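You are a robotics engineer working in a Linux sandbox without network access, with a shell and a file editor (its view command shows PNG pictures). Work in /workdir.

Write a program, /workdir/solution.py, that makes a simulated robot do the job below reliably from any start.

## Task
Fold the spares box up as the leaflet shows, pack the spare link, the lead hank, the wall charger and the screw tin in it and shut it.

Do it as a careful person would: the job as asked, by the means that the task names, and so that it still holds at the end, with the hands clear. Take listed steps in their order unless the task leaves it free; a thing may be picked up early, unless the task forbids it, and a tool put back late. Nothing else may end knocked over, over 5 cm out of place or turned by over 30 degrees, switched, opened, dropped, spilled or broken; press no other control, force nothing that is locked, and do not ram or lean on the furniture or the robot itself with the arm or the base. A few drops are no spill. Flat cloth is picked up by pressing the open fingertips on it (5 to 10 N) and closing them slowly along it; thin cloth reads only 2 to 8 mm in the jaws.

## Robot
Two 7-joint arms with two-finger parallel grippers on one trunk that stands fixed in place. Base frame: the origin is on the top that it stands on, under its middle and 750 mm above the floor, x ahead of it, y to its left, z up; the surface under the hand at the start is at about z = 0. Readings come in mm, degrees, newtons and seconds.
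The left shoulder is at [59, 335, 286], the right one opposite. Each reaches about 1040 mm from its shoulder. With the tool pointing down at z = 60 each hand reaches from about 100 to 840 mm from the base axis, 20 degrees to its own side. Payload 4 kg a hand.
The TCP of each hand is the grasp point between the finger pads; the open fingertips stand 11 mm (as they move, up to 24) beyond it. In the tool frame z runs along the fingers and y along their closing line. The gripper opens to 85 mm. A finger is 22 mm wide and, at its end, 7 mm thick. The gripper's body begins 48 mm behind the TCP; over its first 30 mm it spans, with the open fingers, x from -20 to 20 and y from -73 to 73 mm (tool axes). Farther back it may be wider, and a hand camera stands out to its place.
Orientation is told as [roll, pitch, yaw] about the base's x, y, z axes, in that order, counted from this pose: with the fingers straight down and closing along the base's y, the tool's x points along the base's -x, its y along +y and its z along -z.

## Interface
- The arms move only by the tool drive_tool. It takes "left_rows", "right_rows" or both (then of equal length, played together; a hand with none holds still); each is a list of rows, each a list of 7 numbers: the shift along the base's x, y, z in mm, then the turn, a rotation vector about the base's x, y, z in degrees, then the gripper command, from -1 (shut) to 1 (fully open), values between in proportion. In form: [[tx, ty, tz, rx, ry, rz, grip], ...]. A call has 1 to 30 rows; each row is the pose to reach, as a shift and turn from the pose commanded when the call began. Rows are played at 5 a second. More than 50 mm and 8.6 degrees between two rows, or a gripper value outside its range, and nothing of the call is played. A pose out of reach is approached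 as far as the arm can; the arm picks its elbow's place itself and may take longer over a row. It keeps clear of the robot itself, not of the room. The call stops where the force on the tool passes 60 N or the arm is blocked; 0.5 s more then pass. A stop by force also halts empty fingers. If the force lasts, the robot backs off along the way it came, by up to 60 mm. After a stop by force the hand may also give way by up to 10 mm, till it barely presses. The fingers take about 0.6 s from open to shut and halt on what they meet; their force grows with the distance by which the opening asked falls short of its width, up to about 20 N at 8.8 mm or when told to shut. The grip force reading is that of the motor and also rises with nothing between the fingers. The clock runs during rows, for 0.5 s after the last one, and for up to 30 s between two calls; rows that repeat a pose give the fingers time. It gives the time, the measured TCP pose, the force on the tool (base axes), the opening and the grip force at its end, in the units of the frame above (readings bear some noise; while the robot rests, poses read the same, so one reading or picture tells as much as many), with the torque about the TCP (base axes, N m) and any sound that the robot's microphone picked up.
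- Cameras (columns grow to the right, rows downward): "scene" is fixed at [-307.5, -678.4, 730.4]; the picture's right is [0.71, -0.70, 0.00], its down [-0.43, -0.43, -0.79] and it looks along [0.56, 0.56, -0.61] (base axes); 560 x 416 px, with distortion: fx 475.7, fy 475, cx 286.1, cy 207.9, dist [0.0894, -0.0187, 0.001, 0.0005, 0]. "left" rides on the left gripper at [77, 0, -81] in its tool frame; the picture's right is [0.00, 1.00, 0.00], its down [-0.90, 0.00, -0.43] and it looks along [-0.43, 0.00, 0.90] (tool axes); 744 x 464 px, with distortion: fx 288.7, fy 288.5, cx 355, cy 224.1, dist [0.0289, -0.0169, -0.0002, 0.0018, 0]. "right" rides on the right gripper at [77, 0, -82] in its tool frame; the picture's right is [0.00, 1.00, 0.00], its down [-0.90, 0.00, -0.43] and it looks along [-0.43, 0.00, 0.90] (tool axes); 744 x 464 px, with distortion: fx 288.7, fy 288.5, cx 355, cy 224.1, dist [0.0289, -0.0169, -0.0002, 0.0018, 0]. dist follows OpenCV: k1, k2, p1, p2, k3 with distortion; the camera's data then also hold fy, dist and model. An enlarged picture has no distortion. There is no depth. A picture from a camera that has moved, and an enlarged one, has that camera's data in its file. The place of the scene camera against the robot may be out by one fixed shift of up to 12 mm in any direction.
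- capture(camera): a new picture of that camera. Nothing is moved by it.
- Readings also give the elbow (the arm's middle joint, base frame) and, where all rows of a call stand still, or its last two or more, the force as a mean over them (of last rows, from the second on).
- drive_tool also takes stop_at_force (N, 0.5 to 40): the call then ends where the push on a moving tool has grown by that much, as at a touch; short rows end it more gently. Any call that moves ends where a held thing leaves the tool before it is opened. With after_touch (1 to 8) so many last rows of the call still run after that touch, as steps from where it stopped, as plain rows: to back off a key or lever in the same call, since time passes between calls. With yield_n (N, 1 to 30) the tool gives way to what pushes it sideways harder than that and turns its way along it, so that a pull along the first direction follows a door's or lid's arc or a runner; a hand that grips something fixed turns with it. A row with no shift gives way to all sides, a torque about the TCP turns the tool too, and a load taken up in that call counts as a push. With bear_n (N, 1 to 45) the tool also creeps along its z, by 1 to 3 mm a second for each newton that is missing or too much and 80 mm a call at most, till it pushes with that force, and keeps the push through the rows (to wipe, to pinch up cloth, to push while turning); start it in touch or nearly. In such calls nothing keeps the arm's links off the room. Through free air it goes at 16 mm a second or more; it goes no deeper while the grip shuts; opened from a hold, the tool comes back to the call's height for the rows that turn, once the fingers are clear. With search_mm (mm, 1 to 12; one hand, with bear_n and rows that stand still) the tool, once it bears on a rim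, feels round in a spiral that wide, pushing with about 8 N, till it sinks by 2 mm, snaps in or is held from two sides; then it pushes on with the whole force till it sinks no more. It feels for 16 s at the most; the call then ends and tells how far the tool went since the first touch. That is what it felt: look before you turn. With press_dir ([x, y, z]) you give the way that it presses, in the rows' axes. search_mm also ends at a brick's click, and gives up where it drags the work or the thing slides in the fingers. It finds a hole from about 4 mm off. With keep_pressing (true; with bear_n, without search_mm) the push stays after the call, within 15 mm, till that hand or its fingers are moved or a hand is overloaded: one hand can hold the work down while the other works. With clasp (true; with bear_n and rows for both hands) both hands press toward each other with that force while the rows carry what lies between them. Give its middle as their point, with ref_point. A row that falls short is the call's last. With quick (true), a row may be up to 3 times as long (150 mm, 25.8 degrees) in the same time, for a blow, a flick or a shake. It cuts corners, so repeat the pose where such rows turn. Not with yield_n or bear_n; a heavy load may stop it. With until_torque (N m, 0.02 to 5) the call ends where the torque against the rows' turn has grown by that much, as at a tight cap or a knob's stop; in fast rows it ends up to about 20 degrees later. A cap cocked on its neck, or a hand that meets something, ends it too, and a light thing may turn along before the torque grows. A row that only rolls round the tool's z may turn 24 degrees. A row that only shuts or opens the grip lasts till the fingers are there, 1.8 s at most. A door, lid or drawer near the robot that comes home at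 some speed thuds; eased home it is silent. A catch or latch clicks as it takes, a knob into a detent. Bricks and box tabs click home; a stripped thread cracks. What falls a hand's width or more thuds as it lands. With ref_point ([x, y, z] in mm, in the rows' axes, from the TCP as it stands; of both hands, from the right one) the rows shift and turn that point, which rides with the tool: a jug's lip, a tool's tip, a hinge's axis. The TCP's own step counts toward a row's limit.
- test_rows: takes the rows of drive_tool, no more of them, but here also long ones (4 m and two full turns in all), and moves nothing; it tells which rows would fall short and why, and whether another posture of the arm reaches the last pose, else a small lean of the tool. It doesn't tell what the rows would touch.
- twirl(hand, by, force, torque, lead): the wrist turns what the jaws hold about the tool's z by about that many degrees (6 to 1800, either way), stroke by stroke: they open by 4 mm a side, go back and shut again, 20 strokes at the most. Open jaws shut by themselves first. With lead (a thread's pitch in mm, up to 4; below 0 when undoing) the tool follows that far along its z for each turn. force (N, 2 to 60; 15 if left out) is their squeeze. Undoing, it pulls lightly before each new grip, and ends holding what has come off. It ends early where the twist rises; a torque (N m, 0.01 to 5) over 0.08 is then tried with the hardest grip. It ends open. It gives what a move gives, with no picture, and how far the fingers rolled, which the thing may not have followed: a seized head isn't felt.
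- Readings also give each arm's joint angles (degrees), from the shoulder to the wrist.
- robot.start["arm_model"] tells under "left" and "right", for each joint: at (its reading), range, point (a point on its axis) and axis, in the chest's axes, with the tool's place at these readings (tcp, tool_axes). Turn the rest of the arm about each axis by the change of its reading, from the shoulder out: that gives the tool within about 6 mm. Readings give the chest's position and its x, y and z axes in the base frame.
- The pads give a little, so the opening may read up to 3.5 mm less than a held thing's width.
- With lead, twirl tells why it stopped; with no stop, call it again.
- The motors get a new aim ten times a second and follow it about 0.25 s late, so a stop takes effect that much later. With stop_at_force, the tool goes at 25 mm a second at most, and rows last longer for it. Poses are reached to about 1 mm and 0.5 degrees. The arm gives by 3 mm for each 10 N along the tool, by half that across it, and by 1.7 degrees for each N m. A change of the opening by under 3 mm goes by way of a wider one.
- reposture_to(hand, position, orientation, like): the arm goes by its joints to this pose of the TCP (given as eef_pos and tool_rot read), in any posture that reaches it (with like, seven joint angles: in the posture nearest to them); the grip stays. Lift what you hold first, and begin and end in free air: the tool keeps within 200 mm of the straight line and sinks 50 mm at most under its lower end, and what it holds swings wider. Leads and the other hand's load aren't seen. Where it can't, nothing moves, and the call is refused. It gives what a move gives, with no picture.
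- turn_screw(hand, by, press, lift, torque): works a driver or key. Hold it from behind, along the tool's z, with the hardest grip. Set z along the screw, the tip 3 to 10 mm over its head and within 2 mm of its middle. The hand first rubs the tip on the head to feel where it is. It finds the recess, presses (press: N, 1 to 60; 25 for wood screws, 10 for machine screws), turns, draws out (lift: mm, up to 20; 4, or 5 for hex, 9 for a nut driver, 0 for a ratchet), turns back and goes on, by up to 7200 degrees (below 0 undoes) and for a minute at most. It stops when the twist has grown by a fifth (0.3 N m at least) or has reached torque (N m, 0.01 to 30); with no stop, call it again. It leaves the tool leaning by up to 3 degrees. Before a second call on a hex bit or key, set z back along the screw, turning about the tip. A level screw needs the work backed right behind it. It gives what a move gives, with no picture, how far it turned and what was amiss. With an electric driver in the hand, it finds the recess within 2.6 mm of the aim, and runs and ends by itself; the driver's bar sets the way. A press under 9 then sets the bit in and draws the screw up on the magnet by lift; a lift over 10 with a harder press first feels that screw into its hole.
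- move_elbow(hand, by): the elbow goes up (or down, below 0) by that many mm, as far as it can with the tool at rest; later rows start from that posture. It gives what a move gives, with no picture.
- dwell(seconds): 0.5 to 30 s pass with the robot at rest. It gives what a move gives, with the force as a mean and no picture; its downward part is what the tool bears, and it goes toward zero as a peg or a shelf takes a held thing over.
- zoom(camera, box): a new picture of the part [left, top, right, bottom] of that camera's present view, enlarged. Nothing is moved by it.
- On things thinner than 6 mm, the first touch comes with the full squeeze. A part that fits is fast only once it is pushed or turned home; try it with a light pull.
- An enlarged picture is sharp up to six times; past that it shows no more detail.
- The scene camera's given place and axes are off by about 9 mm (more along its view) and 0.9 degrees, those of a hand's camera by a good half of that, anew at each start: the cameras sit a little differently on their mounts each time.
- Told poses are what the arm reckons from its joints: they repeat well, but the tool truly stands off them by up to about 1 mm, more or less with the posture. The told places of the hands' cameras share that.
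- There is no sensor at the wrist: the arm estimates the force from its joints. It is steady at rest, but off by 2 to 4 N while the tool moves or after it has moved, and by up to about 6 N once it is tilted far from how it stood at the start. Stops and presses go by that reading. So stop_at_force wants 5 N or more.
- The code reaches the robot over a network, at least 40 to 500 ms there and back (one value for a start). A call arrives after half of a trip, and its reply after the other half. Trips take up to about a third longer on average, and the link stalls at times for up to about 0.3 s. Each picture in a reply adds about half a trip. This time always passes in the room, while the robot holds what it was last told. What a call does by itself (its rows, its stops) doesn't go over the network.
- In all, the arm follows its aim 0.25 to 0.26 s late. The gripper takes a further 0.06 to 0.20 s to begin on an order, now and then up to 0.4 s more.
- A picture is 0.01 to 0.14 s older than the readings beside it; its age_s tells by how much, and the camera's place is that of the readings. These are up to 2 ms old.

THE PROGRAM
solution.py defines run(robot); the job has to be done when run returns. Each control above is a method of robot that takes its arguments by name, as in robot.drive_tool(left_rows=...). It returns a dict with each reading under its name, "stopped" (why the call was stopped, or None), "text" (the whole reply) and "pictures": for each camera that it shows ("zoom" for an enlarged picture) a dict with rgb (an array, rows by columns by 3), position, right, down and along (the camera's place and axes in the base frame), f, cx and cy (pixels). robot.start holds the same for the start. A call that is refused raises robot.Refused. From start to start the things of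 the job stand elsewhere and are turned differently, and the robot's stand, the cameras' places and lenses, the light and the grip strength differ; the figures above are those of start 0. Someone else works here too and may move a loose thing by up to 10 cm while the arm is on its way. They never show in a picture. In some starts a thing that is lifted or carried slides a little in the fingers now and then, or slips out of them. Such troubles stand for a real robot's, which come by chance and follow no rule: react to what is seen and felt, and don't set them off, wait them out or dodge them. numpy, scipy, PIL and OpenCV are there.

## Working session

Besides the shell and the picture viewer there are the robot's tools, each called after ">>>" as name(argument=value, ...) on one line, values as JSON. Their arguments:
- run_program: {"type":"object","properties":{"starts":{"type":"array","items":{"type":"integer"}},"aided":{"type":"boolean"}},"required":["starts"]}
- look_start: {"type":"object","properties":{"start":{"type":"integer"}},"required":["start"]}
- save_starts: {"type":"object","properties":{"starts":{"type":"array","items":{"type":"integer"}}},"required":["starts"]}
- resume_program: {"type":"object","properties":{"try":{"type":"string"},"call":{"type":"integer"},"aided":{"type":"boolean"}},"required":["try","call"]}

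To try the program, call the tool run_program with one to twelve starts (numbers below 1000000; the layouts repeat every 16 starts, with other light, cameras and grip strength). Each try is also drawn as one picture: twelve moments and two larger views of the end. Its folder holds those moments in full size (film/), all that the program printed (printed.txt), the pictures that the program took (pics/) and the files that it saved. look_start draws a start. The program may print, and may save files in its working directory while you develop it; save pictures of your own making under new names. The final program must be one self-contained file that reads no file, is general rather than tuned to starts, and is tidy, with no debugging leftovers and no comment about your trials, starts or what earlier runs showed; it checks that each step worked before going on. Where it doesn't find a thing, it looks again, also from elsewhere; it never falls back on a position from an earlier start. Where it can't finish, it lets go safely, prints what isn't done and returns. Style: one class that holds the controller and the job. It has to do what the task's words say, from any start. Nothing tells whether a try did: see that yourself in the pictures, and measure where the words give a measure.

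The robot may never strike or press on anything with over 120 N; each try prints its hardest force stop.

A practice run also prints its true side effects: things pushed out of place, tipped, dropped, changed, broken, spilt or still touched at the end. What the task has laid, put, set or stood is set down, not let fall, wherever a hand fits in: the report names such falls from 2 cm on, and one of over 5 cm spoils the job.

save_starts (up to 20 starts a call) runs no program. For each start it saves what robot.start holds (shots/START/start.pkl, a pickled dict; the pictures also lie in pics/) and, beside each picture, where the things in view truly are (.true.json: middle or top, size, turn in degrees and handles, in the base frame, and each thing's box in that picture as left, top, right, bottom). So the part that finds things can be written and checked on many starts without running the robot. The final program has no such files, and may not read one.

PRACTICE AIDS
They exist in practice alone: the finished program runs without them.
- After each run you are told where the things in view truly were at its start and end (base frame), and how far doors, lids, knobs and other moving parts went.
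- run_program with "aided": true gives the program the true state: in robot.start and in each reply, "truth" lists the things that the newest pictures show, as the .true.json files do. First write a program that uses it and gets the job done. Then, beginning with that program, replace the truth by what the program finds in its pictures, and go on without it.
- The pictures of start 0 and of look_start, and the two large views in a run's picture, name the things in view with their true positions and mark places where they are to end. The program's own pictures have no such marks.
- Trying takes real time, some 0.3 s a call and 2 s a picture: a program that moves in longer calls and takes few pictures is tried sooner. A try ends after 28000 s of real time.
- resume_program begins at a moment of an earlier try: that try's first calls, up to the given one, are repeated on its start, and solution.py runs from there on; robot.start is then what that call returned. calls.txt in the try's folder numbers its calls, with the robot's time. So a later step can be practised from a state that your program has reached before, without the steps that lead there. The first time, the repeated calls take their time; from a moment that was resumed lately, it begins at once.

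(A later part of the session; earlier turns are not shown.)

>>> run_program(starts=[0,1,2,5], aided=true)

```text
start 0: the program crashed; ended at 603 s after 222 calls; force stops 1, the hardest at 77 N; side effects: none; picture: runs/061_start0/film.png
truly, at the start (base frame, mm): spares box middle [169.0, -8.0, 2.0], turned -86.0 degrees; spare link middle [83.0, 185.0, 8.0], turned 21.0 degrees; spares box inside top [171.0, -8.0, 3.0], turned -86.0 degrees; lead hank middle [213.0, 215.0, 11.0], turned -23.0 degrees; wall charger middle [30.0, -215.0, 11.0], turned -66.0 degrees; box leaflet middle [352.0, -424.0, 133.0], turned -91.0 degrees; spares box right lid wing middle [344.0, -103.0, 2.0], turned to 0.0 degrees (shut 90.0, open 0.0); spares box left lid wing middle [331.0, 109.0, 2.0], turned to 0.0 degrees (shut 90.0, open 0.0); spares box right back ear middle [261.0, -118.0, 2.0], turned to 0.0 degrees (shut 90.0, open 0.0); spares box lid flap middle [411.0, 7.0, 2.0], turned to 0.0 degrees (shut 90.0, open 0.0); spares box lid middle [335.0, 3.0, 2.0], turned to -0.0 degrees (shut 90.0, open 0.0); spares box left back ear middle [246.0, 113.0, 2.0], turned to 0.0 degrees (shut 90.0, open 0.0); spares box right side middle [176.0, -123.0, 2.0], turned to 0.0 degrees (shut 90.0, open 0.0); spares box back wall middle [255.0, -2.0, 2.0], turned to -0.0 degrees (shut 90.0, open 0.0); spares box left side middle [162.0, 107.0, 2.0], turned to 0.0 degrees (shut 90.0, open 0.0); spares box right front ear middle [90.0, -129.0, 2.0], turned to 0.0 degrees (shut 90.0, open 0.0)
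truly, at the end (base frame, mm): spares box middle [235.0, 67.0, 2.0], turned -97.0 degrees; spare link middle [275.0, 285.0, 8.0], turned 0.0 degrees; spares box inside top [237.0, 67.0, 3.0], turned -97.0 degrees; lead hank middle [213.0, 215.0, 11.0], turned -23.0 degrees; wall charger middle [30.0, -215.0, 11.0], turned -66.0 degrees; screw tin middle [110.0, -235.0, 9.0], turned -73.0 degrees; spares box inner wall middle [158.0, 77.0, 50.0], turned to 80.1 degrees (shut 90.0, open 0.0); spares box wall top middle [145.0, 79.0, 35.0], turned to 6.9 degrees (shut 90.0, open 0.0); spares box front wall middle [158.0, 77.0, 17.0], turned to 53.9 degrees (shut 90.0, open 0.0); spares box left front ear middle [177.0, 155.0, 26.0], turned to 76.7 degrees (shut 90.0, open 0.0); spares box right front ear middle [156.0, -3.0, 26.0], turned to 76.0 degrees (shut 90.0, open 0.0); spares box left side middle [248.0, 168.0, 20.0], turned to 75.4 degrees (shut 90.0, open 0.0); spares box right side middle [222.0, -34.0, 20.0], turned to 74.4 degrees (shut 90.0, open 0.0); spares box left back ear middle [307.0, 139.0, 25.0], turned to 91.2 degrees (shut 90.0, open 0.0); spares box right back ear middle [287.0, -21.0, 26.0], turned to 91.1 degrees (shut 90.0, open 0.0); spares box back wall middle [320.0, 56.0, 2.0], turned to -0.0 degrees (shut 90.0, open 0.0)
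truly, parts that move: spares box right lid wing turns from 90 (shut) to 0 (open) degrees: 0 at the start, 0 to 0.1 on the way, 0.1 at the end; spares box left lid wing turns from 90 (shut) to 0 (open) degrees: 0 at the start, 0 to 0 on the way, 0 at the end; spares box right back ear turns from 90 (shut) to 0 (open) degrees: 0 at the start, -51 to 172 on the way, 91.1 at the end; spares box lid flap turns from 90 (shut) to 0 (open) degrees: 0 at the start, 0 to 0 on the way, -0 at the end; spares box lid turns from 90 (shut) to 0 (open) degrees: -0 at the start, -0.2 to -0 on the way, -0.1 at the end; spares box left back ear turns from 90 (shut) to 0 (open) degrees: 0 at the start, -77.5 to 172 on the way, 91.2 at the end; spares box right side turns from 90 (shut) to 0 (open) degrees: 0 at the start, 0 to 153.8 on the way, 74.4 at the end; spares box back wall turns from 90 (shut) to 0 (open) degrees: -0 at the start, -0 to 0.4 on the way, -0 at the end
line 968, in act
    self.perform(work(attempt), wanted)
    ~~~~~~~~~~~~^^^^^^^^^^^^^^^^^^^^^^^
  File "solution.py", line 567, in perform
    work.then(hand, holder)
    ~~~~~~~~~^^^^^^^^^^^^^^
  File "solution.py", line 762, in press_tabs
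    self.travel(presser, changed(press, z=press[2] + 12))
    ~~~~~~~~~~~^^^^^^^^^^^^^^^^^^^^^^^^^^^^^^^^^^^^^^^^^^
  File "solution.py", line 452, in travel
    raise Trouble(f'the {hand} hand has no free way')
<run_path>.Trouble: the right hand has no free way

During handling of the above exception, another exception occurred:

Traceback (most recent call last):
  File "solution.py", line 1154, in run
    c=Aided(robot); c.do(); c.snap((0,0,30),160)
                    ~~~~^^
  File "solution.py", line 1020, in do
    self.fold_tray()
    ~~~~~~~~~~~~~~^^
  File "solution.py", line 989, in fold_tray
    self.fold('front wall', 85, self.roll_work, wanted)
    ~~~~~~~~~^^^^^^^^^^^^^^^^^^^^^^^^^^^^^^^^^^^^^^^^^^
  File "solution.py", line 976, in fold
    self.until(f'fold the {name}', done, act)
    ~~~~~~~~~~^^^^^^^^^^^^^^^^^^^^^^^^^^^^^^^
  File "solution.py", line 1081, in until
    print('==',what,'call',s.calls); return super().until(what,*a)
                                            ~~~~~~~~~~~~~^^^^^^^^^
  File "solution.py", line 955, in until
    self.back_off()
    ~~~~~~~~~~~~~^^
  File "solution.py", line 1070, in back_off
    print(s.state['text']); super().back_off()
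                            ~~~~~~~~~~~~~~~~^^
  File "solution.py", line 942, in back_off
    self.go_home(hand)
    ~~~~~~~~~~~~^^^^^^
  File "solution.py", line 470, in go_home
    self.travel(hand, self.home(hand))
    ~~~~~~~~~~~^^^^^^^^^^^^^^^^^^^^^^^
  File "solution.py", line 442, in travel
    self.go(hand, [up, changed(up, opening=goal[6])], 45)
    ~~~~~~~^^^^^^^^^^^^^^^^^^^^^^^^^^^^^^^^^^^^^^^^^^^^^^
  File "solution.py", line 1051, in go
    try: return super().go(hand,poses,step,carrying,**o)
                ~~~~~~~~~~^^^^^^^^^^^^^^^^^^^^^^^^^^^^^^
  File "solution.py", line 371, in go
    raise Trouble(stopped)
<run_path>.Trouble: stopped in row 3 (left hand): the force on the tool passed its limit at 77 N (the readings are from after the stop) (hand on the other arm); the commanded pose is now the measured one

start 1: the program crashed; ended at 687 s after 266 calls; force stops 4, the hardest at 63 N; side effects: none; picture: runs/061_start1/film.png
truly, at the start (base frame, mm): spares box middle [194.0, 44.0, 2.0], turned -90.0 degrees; spare link middle [9.0, 217.0, 8.0], turned 17.0 degrees; spares box inside top [196.0, 44.0, 3.0], turned -90.0 degrees; lead hank middle [254.0, 259.0, 11.0], turned 26.0 degrees; wall charger middle [68.0, -147.0, 11.0], turned -50.0 degrees; screw tin middle [149.0, -161.0, 9.0], turned -74.0 degrees; spares box right lid wing middle [363.0, -63.0, 2.0], turned to 0.0 degrees (shut 90.0, open 0.0); spares box lid middle [361.0, 43.0, 2.0], turned to -0.0 degrees (shut 90.0, open 0.0); spares box lid flap middle [437.0, 43.0, 2.0], turned to 0.0 degrees (shut 90.0, open 0.0); spares box right back ear middle [279.0, -71.0, 2.0], turned to 0.0 degrees (shut 90.0, open 0.0); spares box back wall middle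 [280.0, 44.0, 2.0], turned to -0.0 degrees (shut 90.0, open 0.0); spares box left lid wing middle [364.0, 149.0, 2.0], turned to 0.0 degrees (shut 90.0, open 0.0); spares box right side middle [194.0, -71.0, 2.0], turned to 0.0 degrees (shut 90.0, open 0.0); spares box left back ear middle [280.0, 159.0, 2.0], turned to 0.0 degrees (shut 90.0, open 0.0); box leaflet middle [340.0, -305.0, 133.0], turned -92.0 degrees; spares box left side middle [195.0, 160.0, 2.0], turned to 0.0 degrees (shut 90.0, open 0.0)
truly, at the end (base frame, mm): spares box middle [243.0, 95.0, 2.0], turned -90.0 degrees; spare link middle [9.0, 217.0, 8.0], turned 17.0 degrees; spares box inside top [245.0, 95.0, 3.0], turned -90.0 degrees; lead hank middle [254.0, 259.0, 11.0], turned 26.0 degrees; wall charger middle [68.0, -147.0, 11.0], turned -50.0 degrees; screw tin middle [149.0, -161.0, 9.0], turned -74.0 degrees; box leaflet middle [340.0, -305.0, 133.0], turned -92.0 degrees; spares box inner wall middle [165.0, 95.0, 51.0], turned to 79.1 degrees (shut 90.0, open 0.0); spares box left front ear middle [174.0, 175.0, 26.0], turned to 75.9 degrees (shut 90.0, open 0.0); spares box left side middle [243.0, 197.0, 20.0], turned to 73.7 degrees (shut 90.0, open 0.0); spares box wall top middle [153.0, 95.0, 36.0], turned to 5.0 degrees (shut 90.0, open 0.0); spares box left back ear middle [307.0, 176.0, 26.0], turned to 88.4 degrees (shut 90.0, open 0.0); spares box front wall middle [165.0, 95.0, 17.0], turned to 54.7 degrees (shut 90.0, open 0.0); spares box right front ear middle [174.0, 15.0, 26.0], turned to 75.9 degrees (shut 90.0, open 0.0); spares box back wall middle [329.0, 95.0, 4.0], turned to 6.1 degrees (shut 90.0, open 0.0); spares box right side middle [243.0, -7.0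, 20.0], turned to 73.7 degrees (shut 90.0, open 0.0)
truly, parts that move: spares box right lid wing turns from 90 (shut) to 0 (open) degrees: 0 at the start, 0 to 0.4 on the way, 0.4 at the end; spares box lid turns from 90 (shut) to 0 (open) degrees: -0 at the start, -1 to 0.1 on the way, -1 at the end; spares box lid flap turns from 90 (shut) to 0 (open) degrees: 0 at the start, 0 to 0 on the way, 0 at the end; spares box right back ear turns from 90 (shut) to 0 (open) degrees: 0 at the start, -71.8 to 172 on the way, 88.6 at the end; spares box back wall turns from 90 (shut) to 0 (open) degrees: -0 at the start, -0.1 to 6.2 on the way, 6.1 at the end; spares box left lid wing turns from 90 (shut) to 0 (open) degrees: 0 at the start, 0 to 0 on the way, 0 at the end; spares box right side turns from 90 (shut) to 0 (open) degrees: 0 at the start, -0.1 to 159.7 on the way, 73.7 at the end; spares box left back ear turns from 90 (shut) to 0 (open) degrees: 0 at the start, -74 to 172 on the way, 88.4 at the end
Traceback (most recent call last):
  File "solution.py", line 1154, in run
    c=Aided(robot); c.do(); c.snap((0,0,30),160)
                    ~~~~^^
  File "solution.py", line 1020, in do
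    self.fold_tray()
    ~~~~~~~~~~~~~~^^
  File "solution.py", line 989, in fold_tray
    self.fold('front wall', 85, self.roll_work, wanted)
    ~~~~~~~~~^^^^^^^^^^^^^^^^^^^^^^^^^^^^^^^^^^^^^^^^^^
  File "solution.py", line 976, in fold
    self.until(f'fold the {name}', done, act)
    ~~~~~~~~~~^^^^^^^^^^^^^^^^^^^^^^^^^^^^^^^
  File "solution.py", line 1081, in until
    print('==',what,'call',s.calls); return super().until(what,*a)
                                            ~~~~~~~~~~~~~^^^^^^^^^
  File "solution.py", line 950, in until
    raise Trouble(f'could not {what}')
<run_path>.Trouble: could not fold the front wall

start 2: the program crashed; ended at 615 s after 241 calls; force stops 4, the hardest at 64 N; side effects: none; picture: runs/061_start2/film.png
truly, at the start (base frame, mm): spares box middle [161.0, -3.0, 2.0], turned 91.0 degrees; spare link middle [208.0, -195.0, 8.0], turned 178.0 degrees; spares box inside top [159.0, -3.0, 3.0], turned 91.0 degrees; lead hank middle [42.0, -208.0, 11.0], turned 150.0 degrees; wall charger middle [270.0, 207.0, 11.0], turned 126.0 degrees; screw tin middle [88.0, 246.0, 9.0], turned 84.0 degrees; spares box right front ear middle [246.0, 113.0, 2.0], turned to 0.0 degrees (shut 90.0, open 0.0); spares box left front ear middle [249.0, -117.0, 2.0], turned to 0.0 degrees (shut 90.0, open 0.0); spares box inner wall middle [291.0, -1.0, 2.0], turned to 0.0 degrees (shut 90.0, open 0.0); spares box wall top middle [269.0, -2.0, 2.0], turned to -0.0 degrees (shut 90.0, open 0.0); spares box right side middle [159.0, 113.0, 2.0], turned to 0.0 degrees (shut 90.0, open 0.0); spares box front wall middle [247.0, -2.0, 2.0], turned to -0.0 degrees (shut 90.0, open 0.0); spares box left side middle [162.0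, -119.0, 2.0], turned to 0.0 degrees (shut 90.0, open 0.0)
truly, at the end (base frame, mm): spares box middle [162.0, 12.0, 2.0], turned 90.0 degrees; spare link middle [208.0, -195.0, 8.0], turned 178.0 degrees; spares box inside top [161.0, 12.0, 3.0], turned 90.0 degrees; lead hank middle [42.0, -208.0, 11.0], turned 150.0 degrees; wall charger middle [270.0, 207.0, 11.0], turned 126.0 degrees; screw tin middle [88.0, 246.0, 9.0], turned 84.0 degrees; spares box right front ear middle [230.0, 91.0, 25.0], turned to 77.4 degrees (shut 90.0, open 0.0); spares box right side middle [162.0, 113.0, 20.0], turned to 76.1 degrees (shut 90.0, open 0.0); spares box left side middle [162.0, -89.0, 20.0], turned to 76.0 degrees (shut 90.0, open 0.0); spares box left front ear middle [231.0, -67.0, 25.0], turned to 77.3 degrees (shut 90.0, open 0.0); spares box inner wall middle [241.0, 12.0, 51.0], turned to 79.4 degrees (shut 90.0, open 0.0); spares box right back ear middle [99.0, 92.0, 25.0], turned to 89.4 degrees (shut 90.0, open 0.0); spares box wall top middle [253.0, 12.0, 35.0], turned to 1.6 degrees (shut 90.0, open 0.0); spares box left back ear middle [99.0, -68.0, 25.0], turned to 89.6 degrees (shut 90.0, open 0.0); spares box front wall middle [240.0, 12.0, 17.0], turned to 54.5 degrees (shut 90.0, open 0.0); spares box back wall middle [76.0, 12.0, 2.0], turned to -0.0 degrees (shut 90.0, open 0.0)
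truly, parts that move: spares box right front ear turns from 90 (shut) to 0 (open) degrees: 0 at the start, -74.5 to 134.7 on the way, 77.4 at the end; spares box left front ear turns from 90 (shut) to 0 (open) degrees: 0 at the start, -76.8 to 137 on the way, 77.3 at the end; spares box inner wall turns from 90 (shut) to 0 (open) degrees: 0 at the start, 0 to 154.7 on the way, 79.4 at the end; spares box wall top turns from 90 (shut) to 0 (open) degrees: -0 at the start, -0.1 to 15 on the way, 1.6 at the end; spares box right side turns from 90 (shut) to 0 (open) degrees: 0 at the start, 0 to 160.4 on the way, 76.1 at the end; spares box front wall turns from 90 (shut) to 0 (open) degrees: -0 at the start, -0.4 to 95.6 on the way, 54.5 at the end; spares box left side turns from 90 (shut) to 0 (open) degrees: 0 at the start, 0 to 160.7 on the way, 76 at the end; spares box right back ear turns from 90 (shut) to 0 (open) degrees: 0 at the start, -74.5 to 172 on the way, 89.4 at the end
Traceback (most recent call last):
  File "solution.py", line 1154, in run
    c=Aided(robot); c.do(); c.snap((0,0,30),160)
                    ~~~~^^
  File "solution.py", line 1020, in do
    self.fold_tray()
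    ~~~~~~~~~~~~~~^^
  File "solution.py", line 989, in fold_tray
    self.fold('front wall', 85, self.roll_work, wanted)
    ~~~~~~~~~^^^^^^^^^^^^^^^^^^^^^^^^^^^^^^^^^^^^^^^^^^
  File "solution.py", line 976, in fold
    self.until(f'fold the {name}', done, act)
    ~~~~~~~~~~^^^^^^^^^^^^^^^^^^^^^^^^^^^^^^^
  File "solution.py", line 1081, in until
    print('==',what,'call',s.calls); return super().until(what,*a)
                                            ~~~~~~~~~~~~~^^^^^^^^^
  File "solution.py", line 950, in until
    raise Trouble(f'could not {what}')
<run_path>.Trouble: could not fold the front wall

start 5: the program crashed; ended at 698 s after 276 calls; force stops 4, the hardest at 66 N; side effects: none; picture: runs/061_start5/film.png
truly, at the start (base frame, mm): spares box middle [164.0, -36.0, 2.0], turned -86.0 degrees; spare link middle [17.0, 155.0, 8.0], turned -31.0 degrees; spares box inside top [166.0, -36.0, 3.0], turned -86.0 degrees; lead hank middle [310.0, 140.0, 11.0], turned 21.0 degrees; wall charger middle [10.0, -181.0, 11.0], turned -79.0 degrees; screw tin middle [208.0, -211.0, 9.0], turned -80.0 degrees; box leaflet middle [358.0, -374.0, 133.0], turned -88.0 degrees; spares box left lid wing middle [325.0, 81.0, 2.0], turned to 0.0 degrees (shut 90.0, open 0.0); spares box lid flap middle [406.0, -20.0, 2.0], turned to 0.0 degrees (shut 90.0, open 0.0); spares box lid middle [330.0, -25.0, 2.0], turned to -0.0 degrees (shut 90.0, open 0.0); spares box left back ear middle [241.0, 84.0, 2.0], turned to 0.0 degrees (shut 90.0, open 0.0); spares box right lid wing middle [340.0, -131.0, 2.0], turned to 0.0 degrees (shut 90.0, open 0.0); spares box back wall middle [249.0, -30.0, 2.0], turned to -0.0 degrees (shut 90.0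, open 0.0); spares box right back ear middle [257.0, -146.0, 2.0], turned to 0.0 degrees (shut 90.0, open 0.0); spares box left side middle [156.0, 79.0, 2.0], turned to 0.0 degrees (shut 90.0, open 0.0); spares box right side middle [172.0, -152.0, 2.0], turned to 0.0 degrees (shut 90.0, open 0.0)
truly, at the end (base frame, mm): spares box middle [234.0, 72.0, 2.0], turned -98.0 degrees; spare link middle [17.0, 155.0, 8.0], turned -30.0 degrees; spares box inside top [236.0, 72.0, 3.0], turned -98.0 degrees; lead hank middle [300.0, 240.0, 11.0], turned 0.0 degrees; wall charger middle [10.0, -181.0, 11.0], turned -79.0 degrees; screw tin middle [208.0, -211.0, 9.0], turned -80.0 degrees; spares box inner wall middle [157.0, 83.0, 50.0], turned to 79.2 degrees (shut 90.0, open 0.0); spares box left front ear middle [178.0, 159.0, 25.0], turned to 77.5 degrees (shut 90.0, open 0.0); spares box left side middle [249.0, 172.0, 20.0], turned to 76.2 degrees (shut 90.0, open 0.0); spares box wall top middle [145.0, 85.0, 36.0], turned to 6.0 degrees (shut 90.0, open 0.0); spares box left back ear middle [308.0, 142.0, 25.0], turned to 89.7 degrees (shut 90.0, open 0.0); spares box front wall middle [157.0, 83.0, 17.0], turned to 54.5 degrees (shut 90.0, open 0.0); box leaflet middle [358.0, -374.0, 133.0], turned -88.0 degrees; spares box right side middle [220.0, -28.0, 20.0], turned to 76.3 degrees (shut 90.0, open 0.0); spares box right back ear middle [286.0, -16.0, 25.0], turned to 89.2 degrees (shut 90.0, open 0.0); spares box right front ear middle [155.0, 4.0, 25.0], turned to 77.5 degrees (shut 90.0, open 0.0)
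truly, parts that move: spares box left lid wing turns from 90 (shut) to 0 (open) degrees: 0 at the start, 0 to 0 on the way, 0 at the end; spares box lid flap turns from 90 (shut) to 0 (open) degrees: 0 at the start, 0 to 0 on the way, -0 at the end; spares box lid turns from 90 (shut) to 0 (open) degrees: -0 at the start, -0.8 to -0 on the way, -0.8 at the end; spares box left back ear turns from 90 (shut) to 0 (open) degrees: 0 at the start, -76.1 to 172 on the way, 89.7 at the end; spares box right lid wing turns from 90 (shut) to 0 (open) degrees: 0 at the start, 0 to 0.1 on the way, 0.1 at the end; spares box back wall turns from 90 (shut) to 0 (open) degrees: -0 at the start, -0 to 4.4 on the way, 4.4 at the end; spares box right back ear turns from 90 (shut) to 0 (open) degrees: 0 at the start, -72.8 to 172 on the way, 89.2 at the end; spares box left side turns from 90 (shut) to 0 (open) degrees: 0 at the start, 0 to 160.5 on the way, 76.2 at the end
Traceback (most recent call last):
  File "solution.py", line 1154, in run
    c=Aided(robot); c.do(); c.snap((0,0,30),160)
                    ~~~~^^
  File "solution.py", line 1020, in do
    self.fold_tray()
    ~~~~~~~~~~~~~~^^
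  File "solution.py", line 989, in fold_tray
    self.fold('front wall', 85, self.roll_work, wanted)
    ~~~~~~~~~^^^^^^^^^^^^^^^^^^^^^^^^^^^^^^^^^^^^^^^^^^
  File "solution.py", line 976, in fold
    self.until(f'fold the {name}', done, act)
    ~~~~~~~~~~^^^^^^^^^^^^^^^^^^^^^^^^^^^^^^^
  File "solution.py", line 1081, in until
    print('==',what,'call',s.calls); return super().until(what,*a)
                                            ~~~~~~~~~~~~~^^^^^^^^^
  File "solution.py", line 950, in until
    raise Trouble(f'could not {what}')
<run_path>.Trouble: could not fold the front wall
```

```bash
cd /workdir; ls runs | tail -4; cut -c1-200 runs/061_start0/log.txt | head -150
```

```text
061_start0
061_start1
061_start2
061_start5
   2 r p(200,-256,330) e(-1,0,0) F(1,0,-1) w85 g0   >>  box[168.9  -8.    3.7]
   5 l swing True [432.5 157.7 341.8   0.1] -> [210. 190. 330.   0.  12.   0.] dt 3.2 e [ 0.   0.4 -0.1 -0.2 -0.2 -0.1] dq [-2. -0. -2. -0.  0. -0.  1.]
  12 r swing True [ 385.5 -250.8  330.     0. ] -> [ 210. -190.  330.   -0.   12.   -0.] dt 4.9 e [-0.1  0.1  0.  -0.3  0.1  0.2] dq [-5.  0. -4. -0. -0.  0.  0.]
  28 l swing True [210. 190. 330.   0.] -> [230. 110. 310. 180.   0.   0.] dt 13.4 e [-0.3  0.2  0.2 -0.1 -0.  -0.1] dq [-11.   0. -10.  -0.  -1.   0.   1.]
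  34 l swing True [230. 110. 310. 180.] -> [230.  60. 310. 270.   0.   0.] dt 6.7 e [-0.3  0.2 -0.2  0.1  0.1  0.1] dq [-1.  0. -1.  0. -0. -0.  0.]
  51 l swing True [230.  60. 310. 270.] -> [210. 190. 330.   0.  12.   0.] dt 16.6 e [-0.1  0.8 -0.1  0.3  0.1 -0.1] dq [ 3. -0.  3. -0.  0.  0. -0.]
  63 r swing True [ 210. -190.  330.    0.] -> [ 230. -110.  310. -180.    0.   -0.] dt 12.0 e [-0.1 -0.6  0.   0.2  0.3 -0.1] dq [-2.  0. -1. -0. -0.  0.  1.]
  70 r swing True [ 230. -110.  310. -180.] -> [ 230.  -60.  310. -270.    0.   -0.] dt 6.7 e [-0.2 -0.2  0.   0.2 -0.1  0.1] dq [-6.  0. -7. -0.  0.  0. -0.]
  86 r swing True [ 230.  -60.  310. -270.] -> [ 210. -190.  330.   -0.   12.   -0.] dt 16.7 e [ 0.3  0.4 -0.1 -0.1  0.2 -0.2] dq [-0.  0.  0. -0. -0.  0.  0.]
survey [169.   -7.9   3.6] [ 352. -424.   -1.] {'spare link': array([ 83., 185.,  21.]), 'lead hank': array([213., 215., -23.]), 'wall charger': array([  30., -215.,  -66.]), 'screw tin': array([ 110.
== fold the left side call 19
  move box [168.9  -8.    3.6] -> [222.  28.   0.]
  94 l swing True [210. 190. 330.   0.] -> [213.8  -5.2 140.    3.6   0.    0. ] dt 7.8 e [ 0.2 -0.1  0.3 -0.1 -0.2 -0.1] dq [-0.  1. -0. -1.  1.  0. -1.]
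  96 l p(45,0,118) e(0,0,-0) F(1,-0,1) w60 g0   >> 
 101 l p(98,28,21) e(-2,-2,3) F(-4,-0,8) w61 g2   >>  box[210.4  10.8   2.7]
 104 l p(45,-0,140) e(-0,-0,-0) F(0,1,1) w0 g16   >> 
 107 l swing True [267.  28. 140.  -0.] -> [210. 190. 330.   0.  12.   0.] dt 3.6 e [ 0.   0.2 -0.1  0.1  0.1  0.1] dq [-1.  0. -1. -0. -0.  0.  1.]
  cast left start [ 45.  112.1  30.4   0.    0.    4.8  60. ] hold [  0.  -50.   27.1 180.    0.    0.    0. ] box [210.6  11.    2.7] cpu 0.8
 122 r swing True [ 210. -190.  330.   -0.] -> [ 212.9  -38.9  140.  -177.3    0.     0. ] dt 14.1 e [-0.  -0.4  0.3  0.2 -0.1 -0.1] dq [ 1.  1.  2. -1.  0. -0.  1.]
 123 r p(-0,-50,127) e(-0,0,0) F(1,-0,-1) w0 g16   >> 
 126 r p(-1,-51,26) e(-1,-1,6) F(-2,-4,17) w0 g10   >> 
 127 r p(-1,-51,26) e(-1,-1,12) F(-3,-6,34) w0 g10   >> 
 131 l swing True [210. 190. 330.   0.] -> [250.4 125.1 140.    2.7  -0.2   4.8] dt 3.9 e [-0.7  0.3 -0.1 -0.1  0.  -0.4] dq [-1.  1. -2. -1.  1.  0. -1.]
 134 l p(45,113,31) e(0,1,0) F(-1,1,2) w60 g0   >> 
 137 l p(45,102,20) e(-0,10,0) F(5,18,5) w65 g10   >> 
 139 l p(45,93,45) e(-0,8,1) F(3,15,4) w64 g8   >> SL=42
 141 l p(45,118,26) e(-0,-0,0) F(-0,1,2) w46 g0   >> SL=18
 144 l p(44,79,53) e(-1,2,-1) F(-0,5,-1) w46 g1   >> SL=84
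 147 l p(44,48,32) e(-1,5,6) F(-1,11,17) w52 g7   >> SL=160 eLB=-78 eLF=-78
 150 l p(45,89,78) e(-0,0,-0) F(0,1,1) w47 g0   >> SL=84 eLB=-38 eLF=-38
 152 l p(45,89,140) e(0,-0,0) F(-0,1,-0) w0 g15   >> 
 156 l swing True [251.5 102.3 140.    2.7] -> [210. 190. 330.   0.  12.   0.] dt 3.8 e [-0.2  0.1  0.  -0.   0.1 -0.1] dq [-2.  0. -2. -0. -0.  0.  1.]
 158 r p(-0,-50,140) e(-0,-0,-0) F(-0,-0,-0) w0 g16   >> 
 171 r swing True [ 212.9  -38.9  140.  -177.3] -> [ 210. -190.  330.   -0.   12.   -0.] dt 12.7 e [ 0.2  0.1  0.2 -0.2 -0.1 -0.1] dq [-1. -0. -0. -0. -0.  0.  0.]
  seen {'SL': 84.5, 'eLF': -37.8, 'eLB': -37.8}
== fold the right side call 48
  cast right start [  20.  -112.1   30.4    0.     0.    -4.8   60. ] hold [23.3 56.6 26.  45.   8.  16.   0. ] box [210.6  11.2   2.6] cpu 0.7
 177 l swing True [210. 190. 330.   0.] -> [231.3  68.8 140.   47.6   7.3  16.4] dt 6.2 e [ 0.  -0.  -0.4 -0.1  0.2 -0.1] dq [ 1.  1.  1. -1.  1.  0.  0.]
 178 l p(23,57,126) e(-0,1,0) F(-1,2,1) w0 g16   >> 
 181 l p(22,57,28) e(-1,0,9) F(-4,3,30) w0 g10   >> 
 183 l p(22,57,28) e(-1,0,11) F(-4,3,36) w0 g10   >> 
 186 r swing True [ 210. -190.  330.   -0.] -> [235.7 -99.9 140.    2.6   0.2  -4.8] dt 3.8 e [-0.5  0.2 -0.2 -0.  -0.   0.1] dq [-1.  1. -1. -1.  1.  0. -1.]
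 189 r p(20,-112,31) e(0,-0,0) F(-1,0,-1) w60 g0   >> 
 192 r p(19,-102,20) e(-1,-10,0) F(3,-17,3) w65 g10   >> 
 195 r p(18,-92,45) e(-2,-7,0) F(2,-11,5) w64 g8   >> SR=42 box[210.4  12.6   2.1]
 196 r p(20,-118,26) e(0,-0,0) F(1,-1,-1) w46 g0   >> SR=18
 199 r p(19,-79,53) e(-1,-2,-2) F(0,-5,-3) w46 g2   >> SR=84
 202 r p(19,-51,33) e(-1,-8,7) F(1,-15,18) w53 g11   >> SR=154 eRB=-51 eRF=-51
 204 r p(20,-90,79) e(-0,-1,0) F(1,-1,-1) w46 g0   >> SR=82 eRB=-36 eRF=-36
 207 r p(20,-89,140) e(-0,0,0) F(0,1,-2) w0 g16   >> 
 211 r swing True [235.2 -76.  140.    2.6] -> [ 210. -190.  330.   -0.   12.   -0.] dt 3.8 e [-0.1 -0.4  0.   0.1 -0.1 -0.1] dq [-2. -0. -1.  0. -0.  0.  1.]
 213 l p(22,56,140) e(-0,0,-0) F(-1,2,1) w0 g15   >> 
 217 l swing True [231.3  68.8 140.   47.6] -> [210. 190. 330.   0.  12.   0.] dt 4.2 e [-0.1  0.5  0.   0.  -0.   0.1] dq [-3. -0. -2. -0. -0.  0.  1.]
  seen {'SL': 84.4, 'eLF': -37.7, 'eLB': -37.7, 'SR': 81.9, 'eRF': -36.0, 'eRB': -36.0}
== fold the right back ear call 67
  cast right start [  89.1 -117.3   32.     0.     0.    -3.    36. ] hold [-25.   45.   27.1   0.    0.    0.    0. ] box [210.6  12.6   2.1] cpu 1.6
 224 l swing True [210. 190. 330.   0.] -> [184.   56.7 140.    2.1   0.    0. ] dt 6.8 e [-0.1  0.  -0.1 -0.3  0.  -0.2] dq [-0.  1. -0. -1.  1.  0. -1.]
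 225 l p(-26,45,127) e(-1,-0,-0) F(-0,1,0) w0 g15   >> 
 228 l p(-25,45,26) e(-0,0,6) F(-0,4,22) w0 g10   >> 
 229 l p(-25,45,26) e(-0,0,10) F(-1,5,32) w0 g10   >> 
 233 r swing True [ 210. -190.  330.   -0.] -> [ 304.  -101.3  140.     2.1    0.1   -3. ] dt 3.5 e [-0.2 -0.3 -0.7 -0.2 -0.  -0. ] dq [-0.  1. -0. -1.  2.  0. -1.]
 235 r p(88,-117,32) e(-1,-0,0) F(-0,0,-0) w36 g0   >> 
 240 r p(32,-85,49) e(1,4,1) F(4,4,0) w0 g16   >> SR=80 eRB=172
 242 r p(90,-79,48) e(-0,-0,0) F(0,1,-1) w0 g15   >> eRB=92
 244 r p(90,-78,140) e(-0,0,0) F(1,-1,-1) w0 g15   >> 
 247 r swing True [303.5 -63.  140.    2.1] -> [ 210. -190.  330.   -0.   12.   -0.] dt 3.4 e [-0.3  0.4 -0.3  0.1 -0.1 -0.2] dq [-3. -0. -2.  0. -0. -0.  1.]
 249 l p(-25,45,139) e(-0,-0,-1) F(-0,0,0) w0 g15   >> 
 253 l swing True [184.   56.7 140.    2.1] -> [210. 190. 330.   0.  12.   0.] dt 3.9 e [0.1 0.1 0.7 0.  0.1 0.2] dq [-1.  0.  0. -0. -0.  0.  1.]
  seen {'SL': 84.4, 'eLF': -37.7, 'eLB': -37.7, 'SR': 80.3, 'eRF': -35.8, 'eRB': 91.5}
== fold the right front ear call 82
  cast right start [ -89.2 -114.8   30.1    0.     0.     3.    36. ] hold [ 25.   45.   27.1 135.    0.    0.    0. ] box [210.6  12.2   2. ] cpu 1.4
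 266 l swing True [210. 190. 330.   0.] -> [234.  58. 140. 137.   0.   0.] dt 13.2 e [ 0.2  0.2  0.5 -0.2 -0.1  0.2] dq [ 0.  1.  0. -1.  1. -0.  0.]
 268 l p(24,45,126) e(-1,0,-1) F(1,2,1) w0 g16   >> 
 271 l p(24,45,27) e(-1,0,6) F(-2,4,19) w0 g10   >> 
 272 l p(24,45,26) e(-1,0,11) F(-4,6,33) w0 g10   >> 
 276 r swing True [ 210. -190.  330.   -0.] -> [ 125.4 -105.5  140.     2.    -0.1    3. ] dt 3.7 e [-0.3  0.  -0.4 -0.2 -0.1  0.4] dq [-4.  1. -5. -1.  2.  0. -2.]
 278 r p(-89,-114,30) e(-0,0,0) F(-0,1,-0) w36 g0   >> 
 282 r p(-46,-68,48) e(-0,0,-0) F(-0,-1,-1) w0 g16   >> SR=72 eRF=134 box[211.6  10.8   2.6]
 284 r p(-90,-76,48) e(0,-0,0) F(1,-1,0) w0 g16   >> eRF=70
 286 r p(-90,-76,140) e(-0,-0,0) F(1,-0,-2) w0 g16   >> 
 290 r swing True [124.2 -68.1 140.    2. ] -> [ 210. -190.  330.   -0.   12.   -0.] dt 3.6 e [-0.6 -0.3  0.  -0.1 -0.2 -0.1] dq [-0. -0. -0.  0.  0. -0.  0.]
 292 l p(24,46,139) e(-0,0,-1) F(-1,-0,0) w0 g15   >> 
 302 l swing True [234.  58. 140. 137.] -> [210. 190. 330.   0.  12.   0.] dt 10.5 e [ 0.1 -0.1 -0.2  0.3  0.  -0.1] dq [-2.  0. -1. -0.  0.  0.  0.]
  seen {'SL': 84.4, 'eLF': -37.7, 'eLB': -37.7, 'SR': 72.0, 'eRF': 69.5, 'eRB': 91.4}
== fold the left back ear call 97
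  cast left start [ 89.  118.3  32.    0.    0.    3.   36. ] hold [-25.  -45.   27.1   0.    0.    0.    0. ] box [211.8  10.8   2.4] cpu 1.7
 309 r swing True [ 210. -190.  330.   -0.] -> [188.7 -35.2 140.    2.4   0.    0. ] dt 7.0 e [ 0.1  0.  -0.2  0.2  0.1  0.4] dq [ 0.  1.  0. -1.  1.  1. -0.]
 310 r p(-25,-45,127) e(0,-0,-0) F(-1,-2,-1) w0 g16   >> 
 314 r p(-25,-45,26) e(-0,-0,6) F(-1,-3,18) w0 g10   >> 
 315 r p(-25,-45,26) e(-0,-0,12) F(-2,-5,34) w0 g11   >> 
 318 l swing True [210. 190. 330.   0.] -> [295.7 132.8 140.    2.4  -0.1   3. ] dt 3.7 e [ 0.1  0.1 -0.1  0.2  0.1  0.1] dq [-1.  1. -1. -1.  1.  0. -1.]
 321 l p(88,118,32) e(-1,-0,-0) F(1,1,1) w36 g0   >> 
 325 l p(32,85,49) e(2,-5,1) F(3,-7,1) w0 g15   >> SL=80 eLB=172
 328 l p(90,79,48) e(-0,0,0) F(-0,0,-0) w0 g15   >> eLB=92
 330 l p(90,79,140) e(-0,0,-0) F(-1,1,0) w0 g16   >> 
 333 l swing True [298.4  93.5 140.    2.4] -> [210. 190. 330.   0.  12.   0.] dt 3.6 e [-0.2 -0.2  0.   0.2  0.  -0.2] dq [-2.  0. -2. -0.  0.  0.  0.]
 335 r p(-25,-45,140) e(-0,0,0) F(-1,-0,-1) w0 g16   >> 
 339 r swing True [188.7 -35.2 140.    2.4] -> [ 210. -190.  330.   -0.   12.   -0.] dt 3.9 e [ 0.1  0.  -0.2 -0.1  0.1 -0.1] dq [-1.  0. -1. -0. -0.  0.  1.]
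  seen {'SL': 80.7, 'eLF': -37.4, 'eLB': 91.5, 'SR': 72.0, 'eRF': 69.5, 'eRB': 91.4}
== fold the left front ear call 112
  cast left start [-85.6 114.6  28.8   0.    9.   -6.   36. ] hold [ 28.3 -48.3  26.7   0.    8.   -8.    0. ] box [211.6  11.2   2.6] cpu 1.6
 346 r swing True [ 210. -190.  330.   -0.] -> [242.1 -35.8 140.    2.6   8.4  -7.6] dt 6.6 e [-0.3 -0.  -0.6 -0.   0.1  0.2] dq [-1.  1. -1. -1.  2.  0. -1.]
 347 r p(28,-49,127) e(-0,-0,0) F(-0,-0,-0) w0 g16   >> 
 350 r p(29,-48,27) e(0,-0,8) F(-4,-4,20) w0 g10   >> 
 351 r p(29,-48,27) e(0,-0,12) F(-5,-4,31) w0 g10   >> 
 354 l swing True [210. 190. 330.   0.] -> [120.9 121.7 140.    2.6   9.3  -5.6] dt 3.3 e [-0.1 -0.2 -0.4 -0.  -0.1 -0.2] dq [ 1.  1.  1. -1.  0.  0. -0.]
 357 l p(-86,115,29) e(-1,1,1) F(1,-0,2) w36 g0   >> 
 361 l p(-42,67,48) e(-0,-0,0) F(-2,-0,2) w0 g16   >> eLF=142
 363 l p(-86,75,47) e(1,0,-0) F(0,1,0) w0 g16   >> SL=78 eLF=74
 365 l p(-87,75,140) e(-0,0,-0) F(-0,1,-0) w0 g15   >> 
 368 l swing True [122.1  82.2 140.    2.6] -> [210. 190. 330.   0.  12.   0.] dt 3.3 e [-0.5  0.2  0.1  0.1  0.  -0.1] dq [-4.  0. -3. -0. -0.  0.  1.]
 370 r p(28,-49,140) e(-0,-0,-0) F(1,-1,-1) w0 g16   >> 
 374 r swing True [242.1 -35.8 140.    2.6] -> [ 210. -190.  330.   -0.   12.   -0.] dt 3.6 e [-0.1  0.2  0.2  0.  -0.   0.1] dq [-1.  0. -1. -0.  0.  0.  0.]
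  seen {'SL': 77.5, 'eLF': 73.8, 'eLB': 91.5, 'SR': 72.0, 'eRF': 69.5, 'eRB': 91.4}
== fold the inner wall call 127
  move box [212.2  11.8   2.4] -> [212.  68.  -8.]
  carry spare link [ 83. 185.  21.] ('right', array([ 83. , 185. ,  28.3,  21. ,   0. ,   0. ,  19. ]), array([275. , 285. ,  27.3,   0. ,   0. ,   0. ,  19. ])) cpu 1.0
 385 l swing True [210. 190. 330.   0.] -> [300. 400. 400.  55.   0.   0.] dt 11.4 e [-0.4  0.4  0.4 -0.1 -0.1 -0. ] dq [ 2. -0.  2. -0.  0.  0.  0.]
 389 r swing True [ 210. -190.  330.   -0.] -> [ 83. 185. 140.  21.   0.   0.] dt 3.8 e [-0.2  0.5 -0.2 -0.2 -0.   0.1] dq [-1.  1. -1. -1.  1.  0. -1.]
 391 r p(-122,179,120) e(-1,0,-0) F(-0,-0,-2) w35 g0   >> 
 392 r p(-122,178,120) e(-1,-0,-0) F(0,-1,-2) w35 g0   >> 
 394 r p(-122,179,54) e(-0,0,0) F(-1,0,0) w35 g0   >> 
 396 r p(-122,179,28) e(-0,0,-0) F(1,-1,-0) w35 g0   >> 
 398 r p(-122,178,28) e(-0,-0,-0) F(1,-1,-1) w19 g21   >> 
 401 r p(74,270,76) e(-0,-0,0) F(1,0,-1) w19 g19   >> 
 402 r p(74,271,51) e(-0,1,0) F(0,1,-2) w19 g20   >> 
 404 r p(74,270,28) e(-0,-0,1) F(-1,1,0) w19 g20   >> 
 406 r p(74,270,27) e(0,0,0) F(-1,-0,-1) w30 g0   >> 
 409 r p(74,270,140) e(-0,0,-0) F(0,-1,-0) w0 g15   >> 
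 413 r swing True [275. 285. 140.   0.] -> [ 210. -190.  330.   -0.   12.   -0.] dt 3.9 e [-0.2 -0.2  0.1  0.  -0.3  0. ] dq [-1. -0. -0.  0.  0. -0.  0.]
 416 l swing True [300. 400. 400.  55.] -> [210. 190. 330.   0.  12.   0.] dt 3.3 e [ 0.2 -0.3 -0.1 -0.  -0.  -0.2] dq [-3.  0. -2. -0.  0.  0.  0.]
  move box [212.2  11.8   2.4] -> [212.  68.  -8.]
 423 l swing True [210. 190. 330.   0.] -> [242.9 113.9 140.    2.4   0.    0. ] dt 6.9 e [-0.6 -0.1  0.1  0.1  0.1 -0.2] dq [ 0.  1.  0. -1.  1.  0. -0.]
 425 l p(35,101,136) e(-0,0,-1) F(-0,2,1) w36 g0   >> 
 427 l p(35,101,36) e(0,1,0) F(0,1,1) w36 g0   >> 
 429 l p(35,96,36) e(0,-0,0) F(-0,1,2) w3 g15   >> SL=90
 432 l p(54,145,36) e(-0,0,0) F(-0,1,0) w3 g15   >>  box[211.   68.7  -8.2]
 434 l p(35,100,36) e(-0,-0,0) F(0,1,1) w36 g0   >> SL=85
 436 l p(35,101,140) e(-0,0,0) F(1,0,-0) w0 g16   >> 
 440 l swing True [260.7 162.9 140.   -8. ] -> [210. 190. 330.   0.  12.   0.] dt 3.7 e [ 0.1  0.1  0.3  0.1 -0.2  0.1] dq [-1. -0. -1. -0.  0.  0.  0.]
  cast right start [-124.    12.    30.4  270.    -4.8    0.    60. ] hold [ 24.6  31.6  25.3 180.   16.   16.    0. ] box [211.   69.   -8.4] cpu 8.4
 451 l swing True [210. 190. 330.   0.] -> [239.9  96.6 140.  171.6  18.2  13.5] dt 11.3 e [ 0.5  0.2 -0.4 -0.1  0.1  0.2] dq [ 1.  1.  2. -1.  0.  0.  1.]
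 453 l p(24,31,125) e(-0,-0,-0) F(0,2,2) w0 g16   >> 
 456 l p(24,32,28) e(-0,0,9) F(-4,3,29) w0 g10   >> 
 457 l p(24,32,27) e(-0,0,11) F(-4,3,36) w0 g11   >> 
 467 r swing True [ 210. -190.  330.   -0.] -> [ 90.1  99.  140.  -98.4  -4.7   0.7] dt 9.9 e [ 0.1 -0.2  0.   0.2 -0.2  0.1] dq [ 1.  1.  1. -1.  0.  0.  0.]
 469 r p(-124,12,30) e(-0,0,-0) F(0,-1,-1) w60 g0   >> 
 473 r p(-114,12,20) e(-11,0,0) F(-15,-2,2) w64 g9   >>  box[213.2  68.4  -8.1]
 474 r p(-113,12,30) e(-11,-0,1) F(-15,-1,1) w64 g9   >> h2=6 h3=6 box[214.8  68.   -7.9]
 476 r p(-110,12,37) e(-11,-0,2) F(-17,-2,2) w65 g10   >> h2=12 h3=12
```

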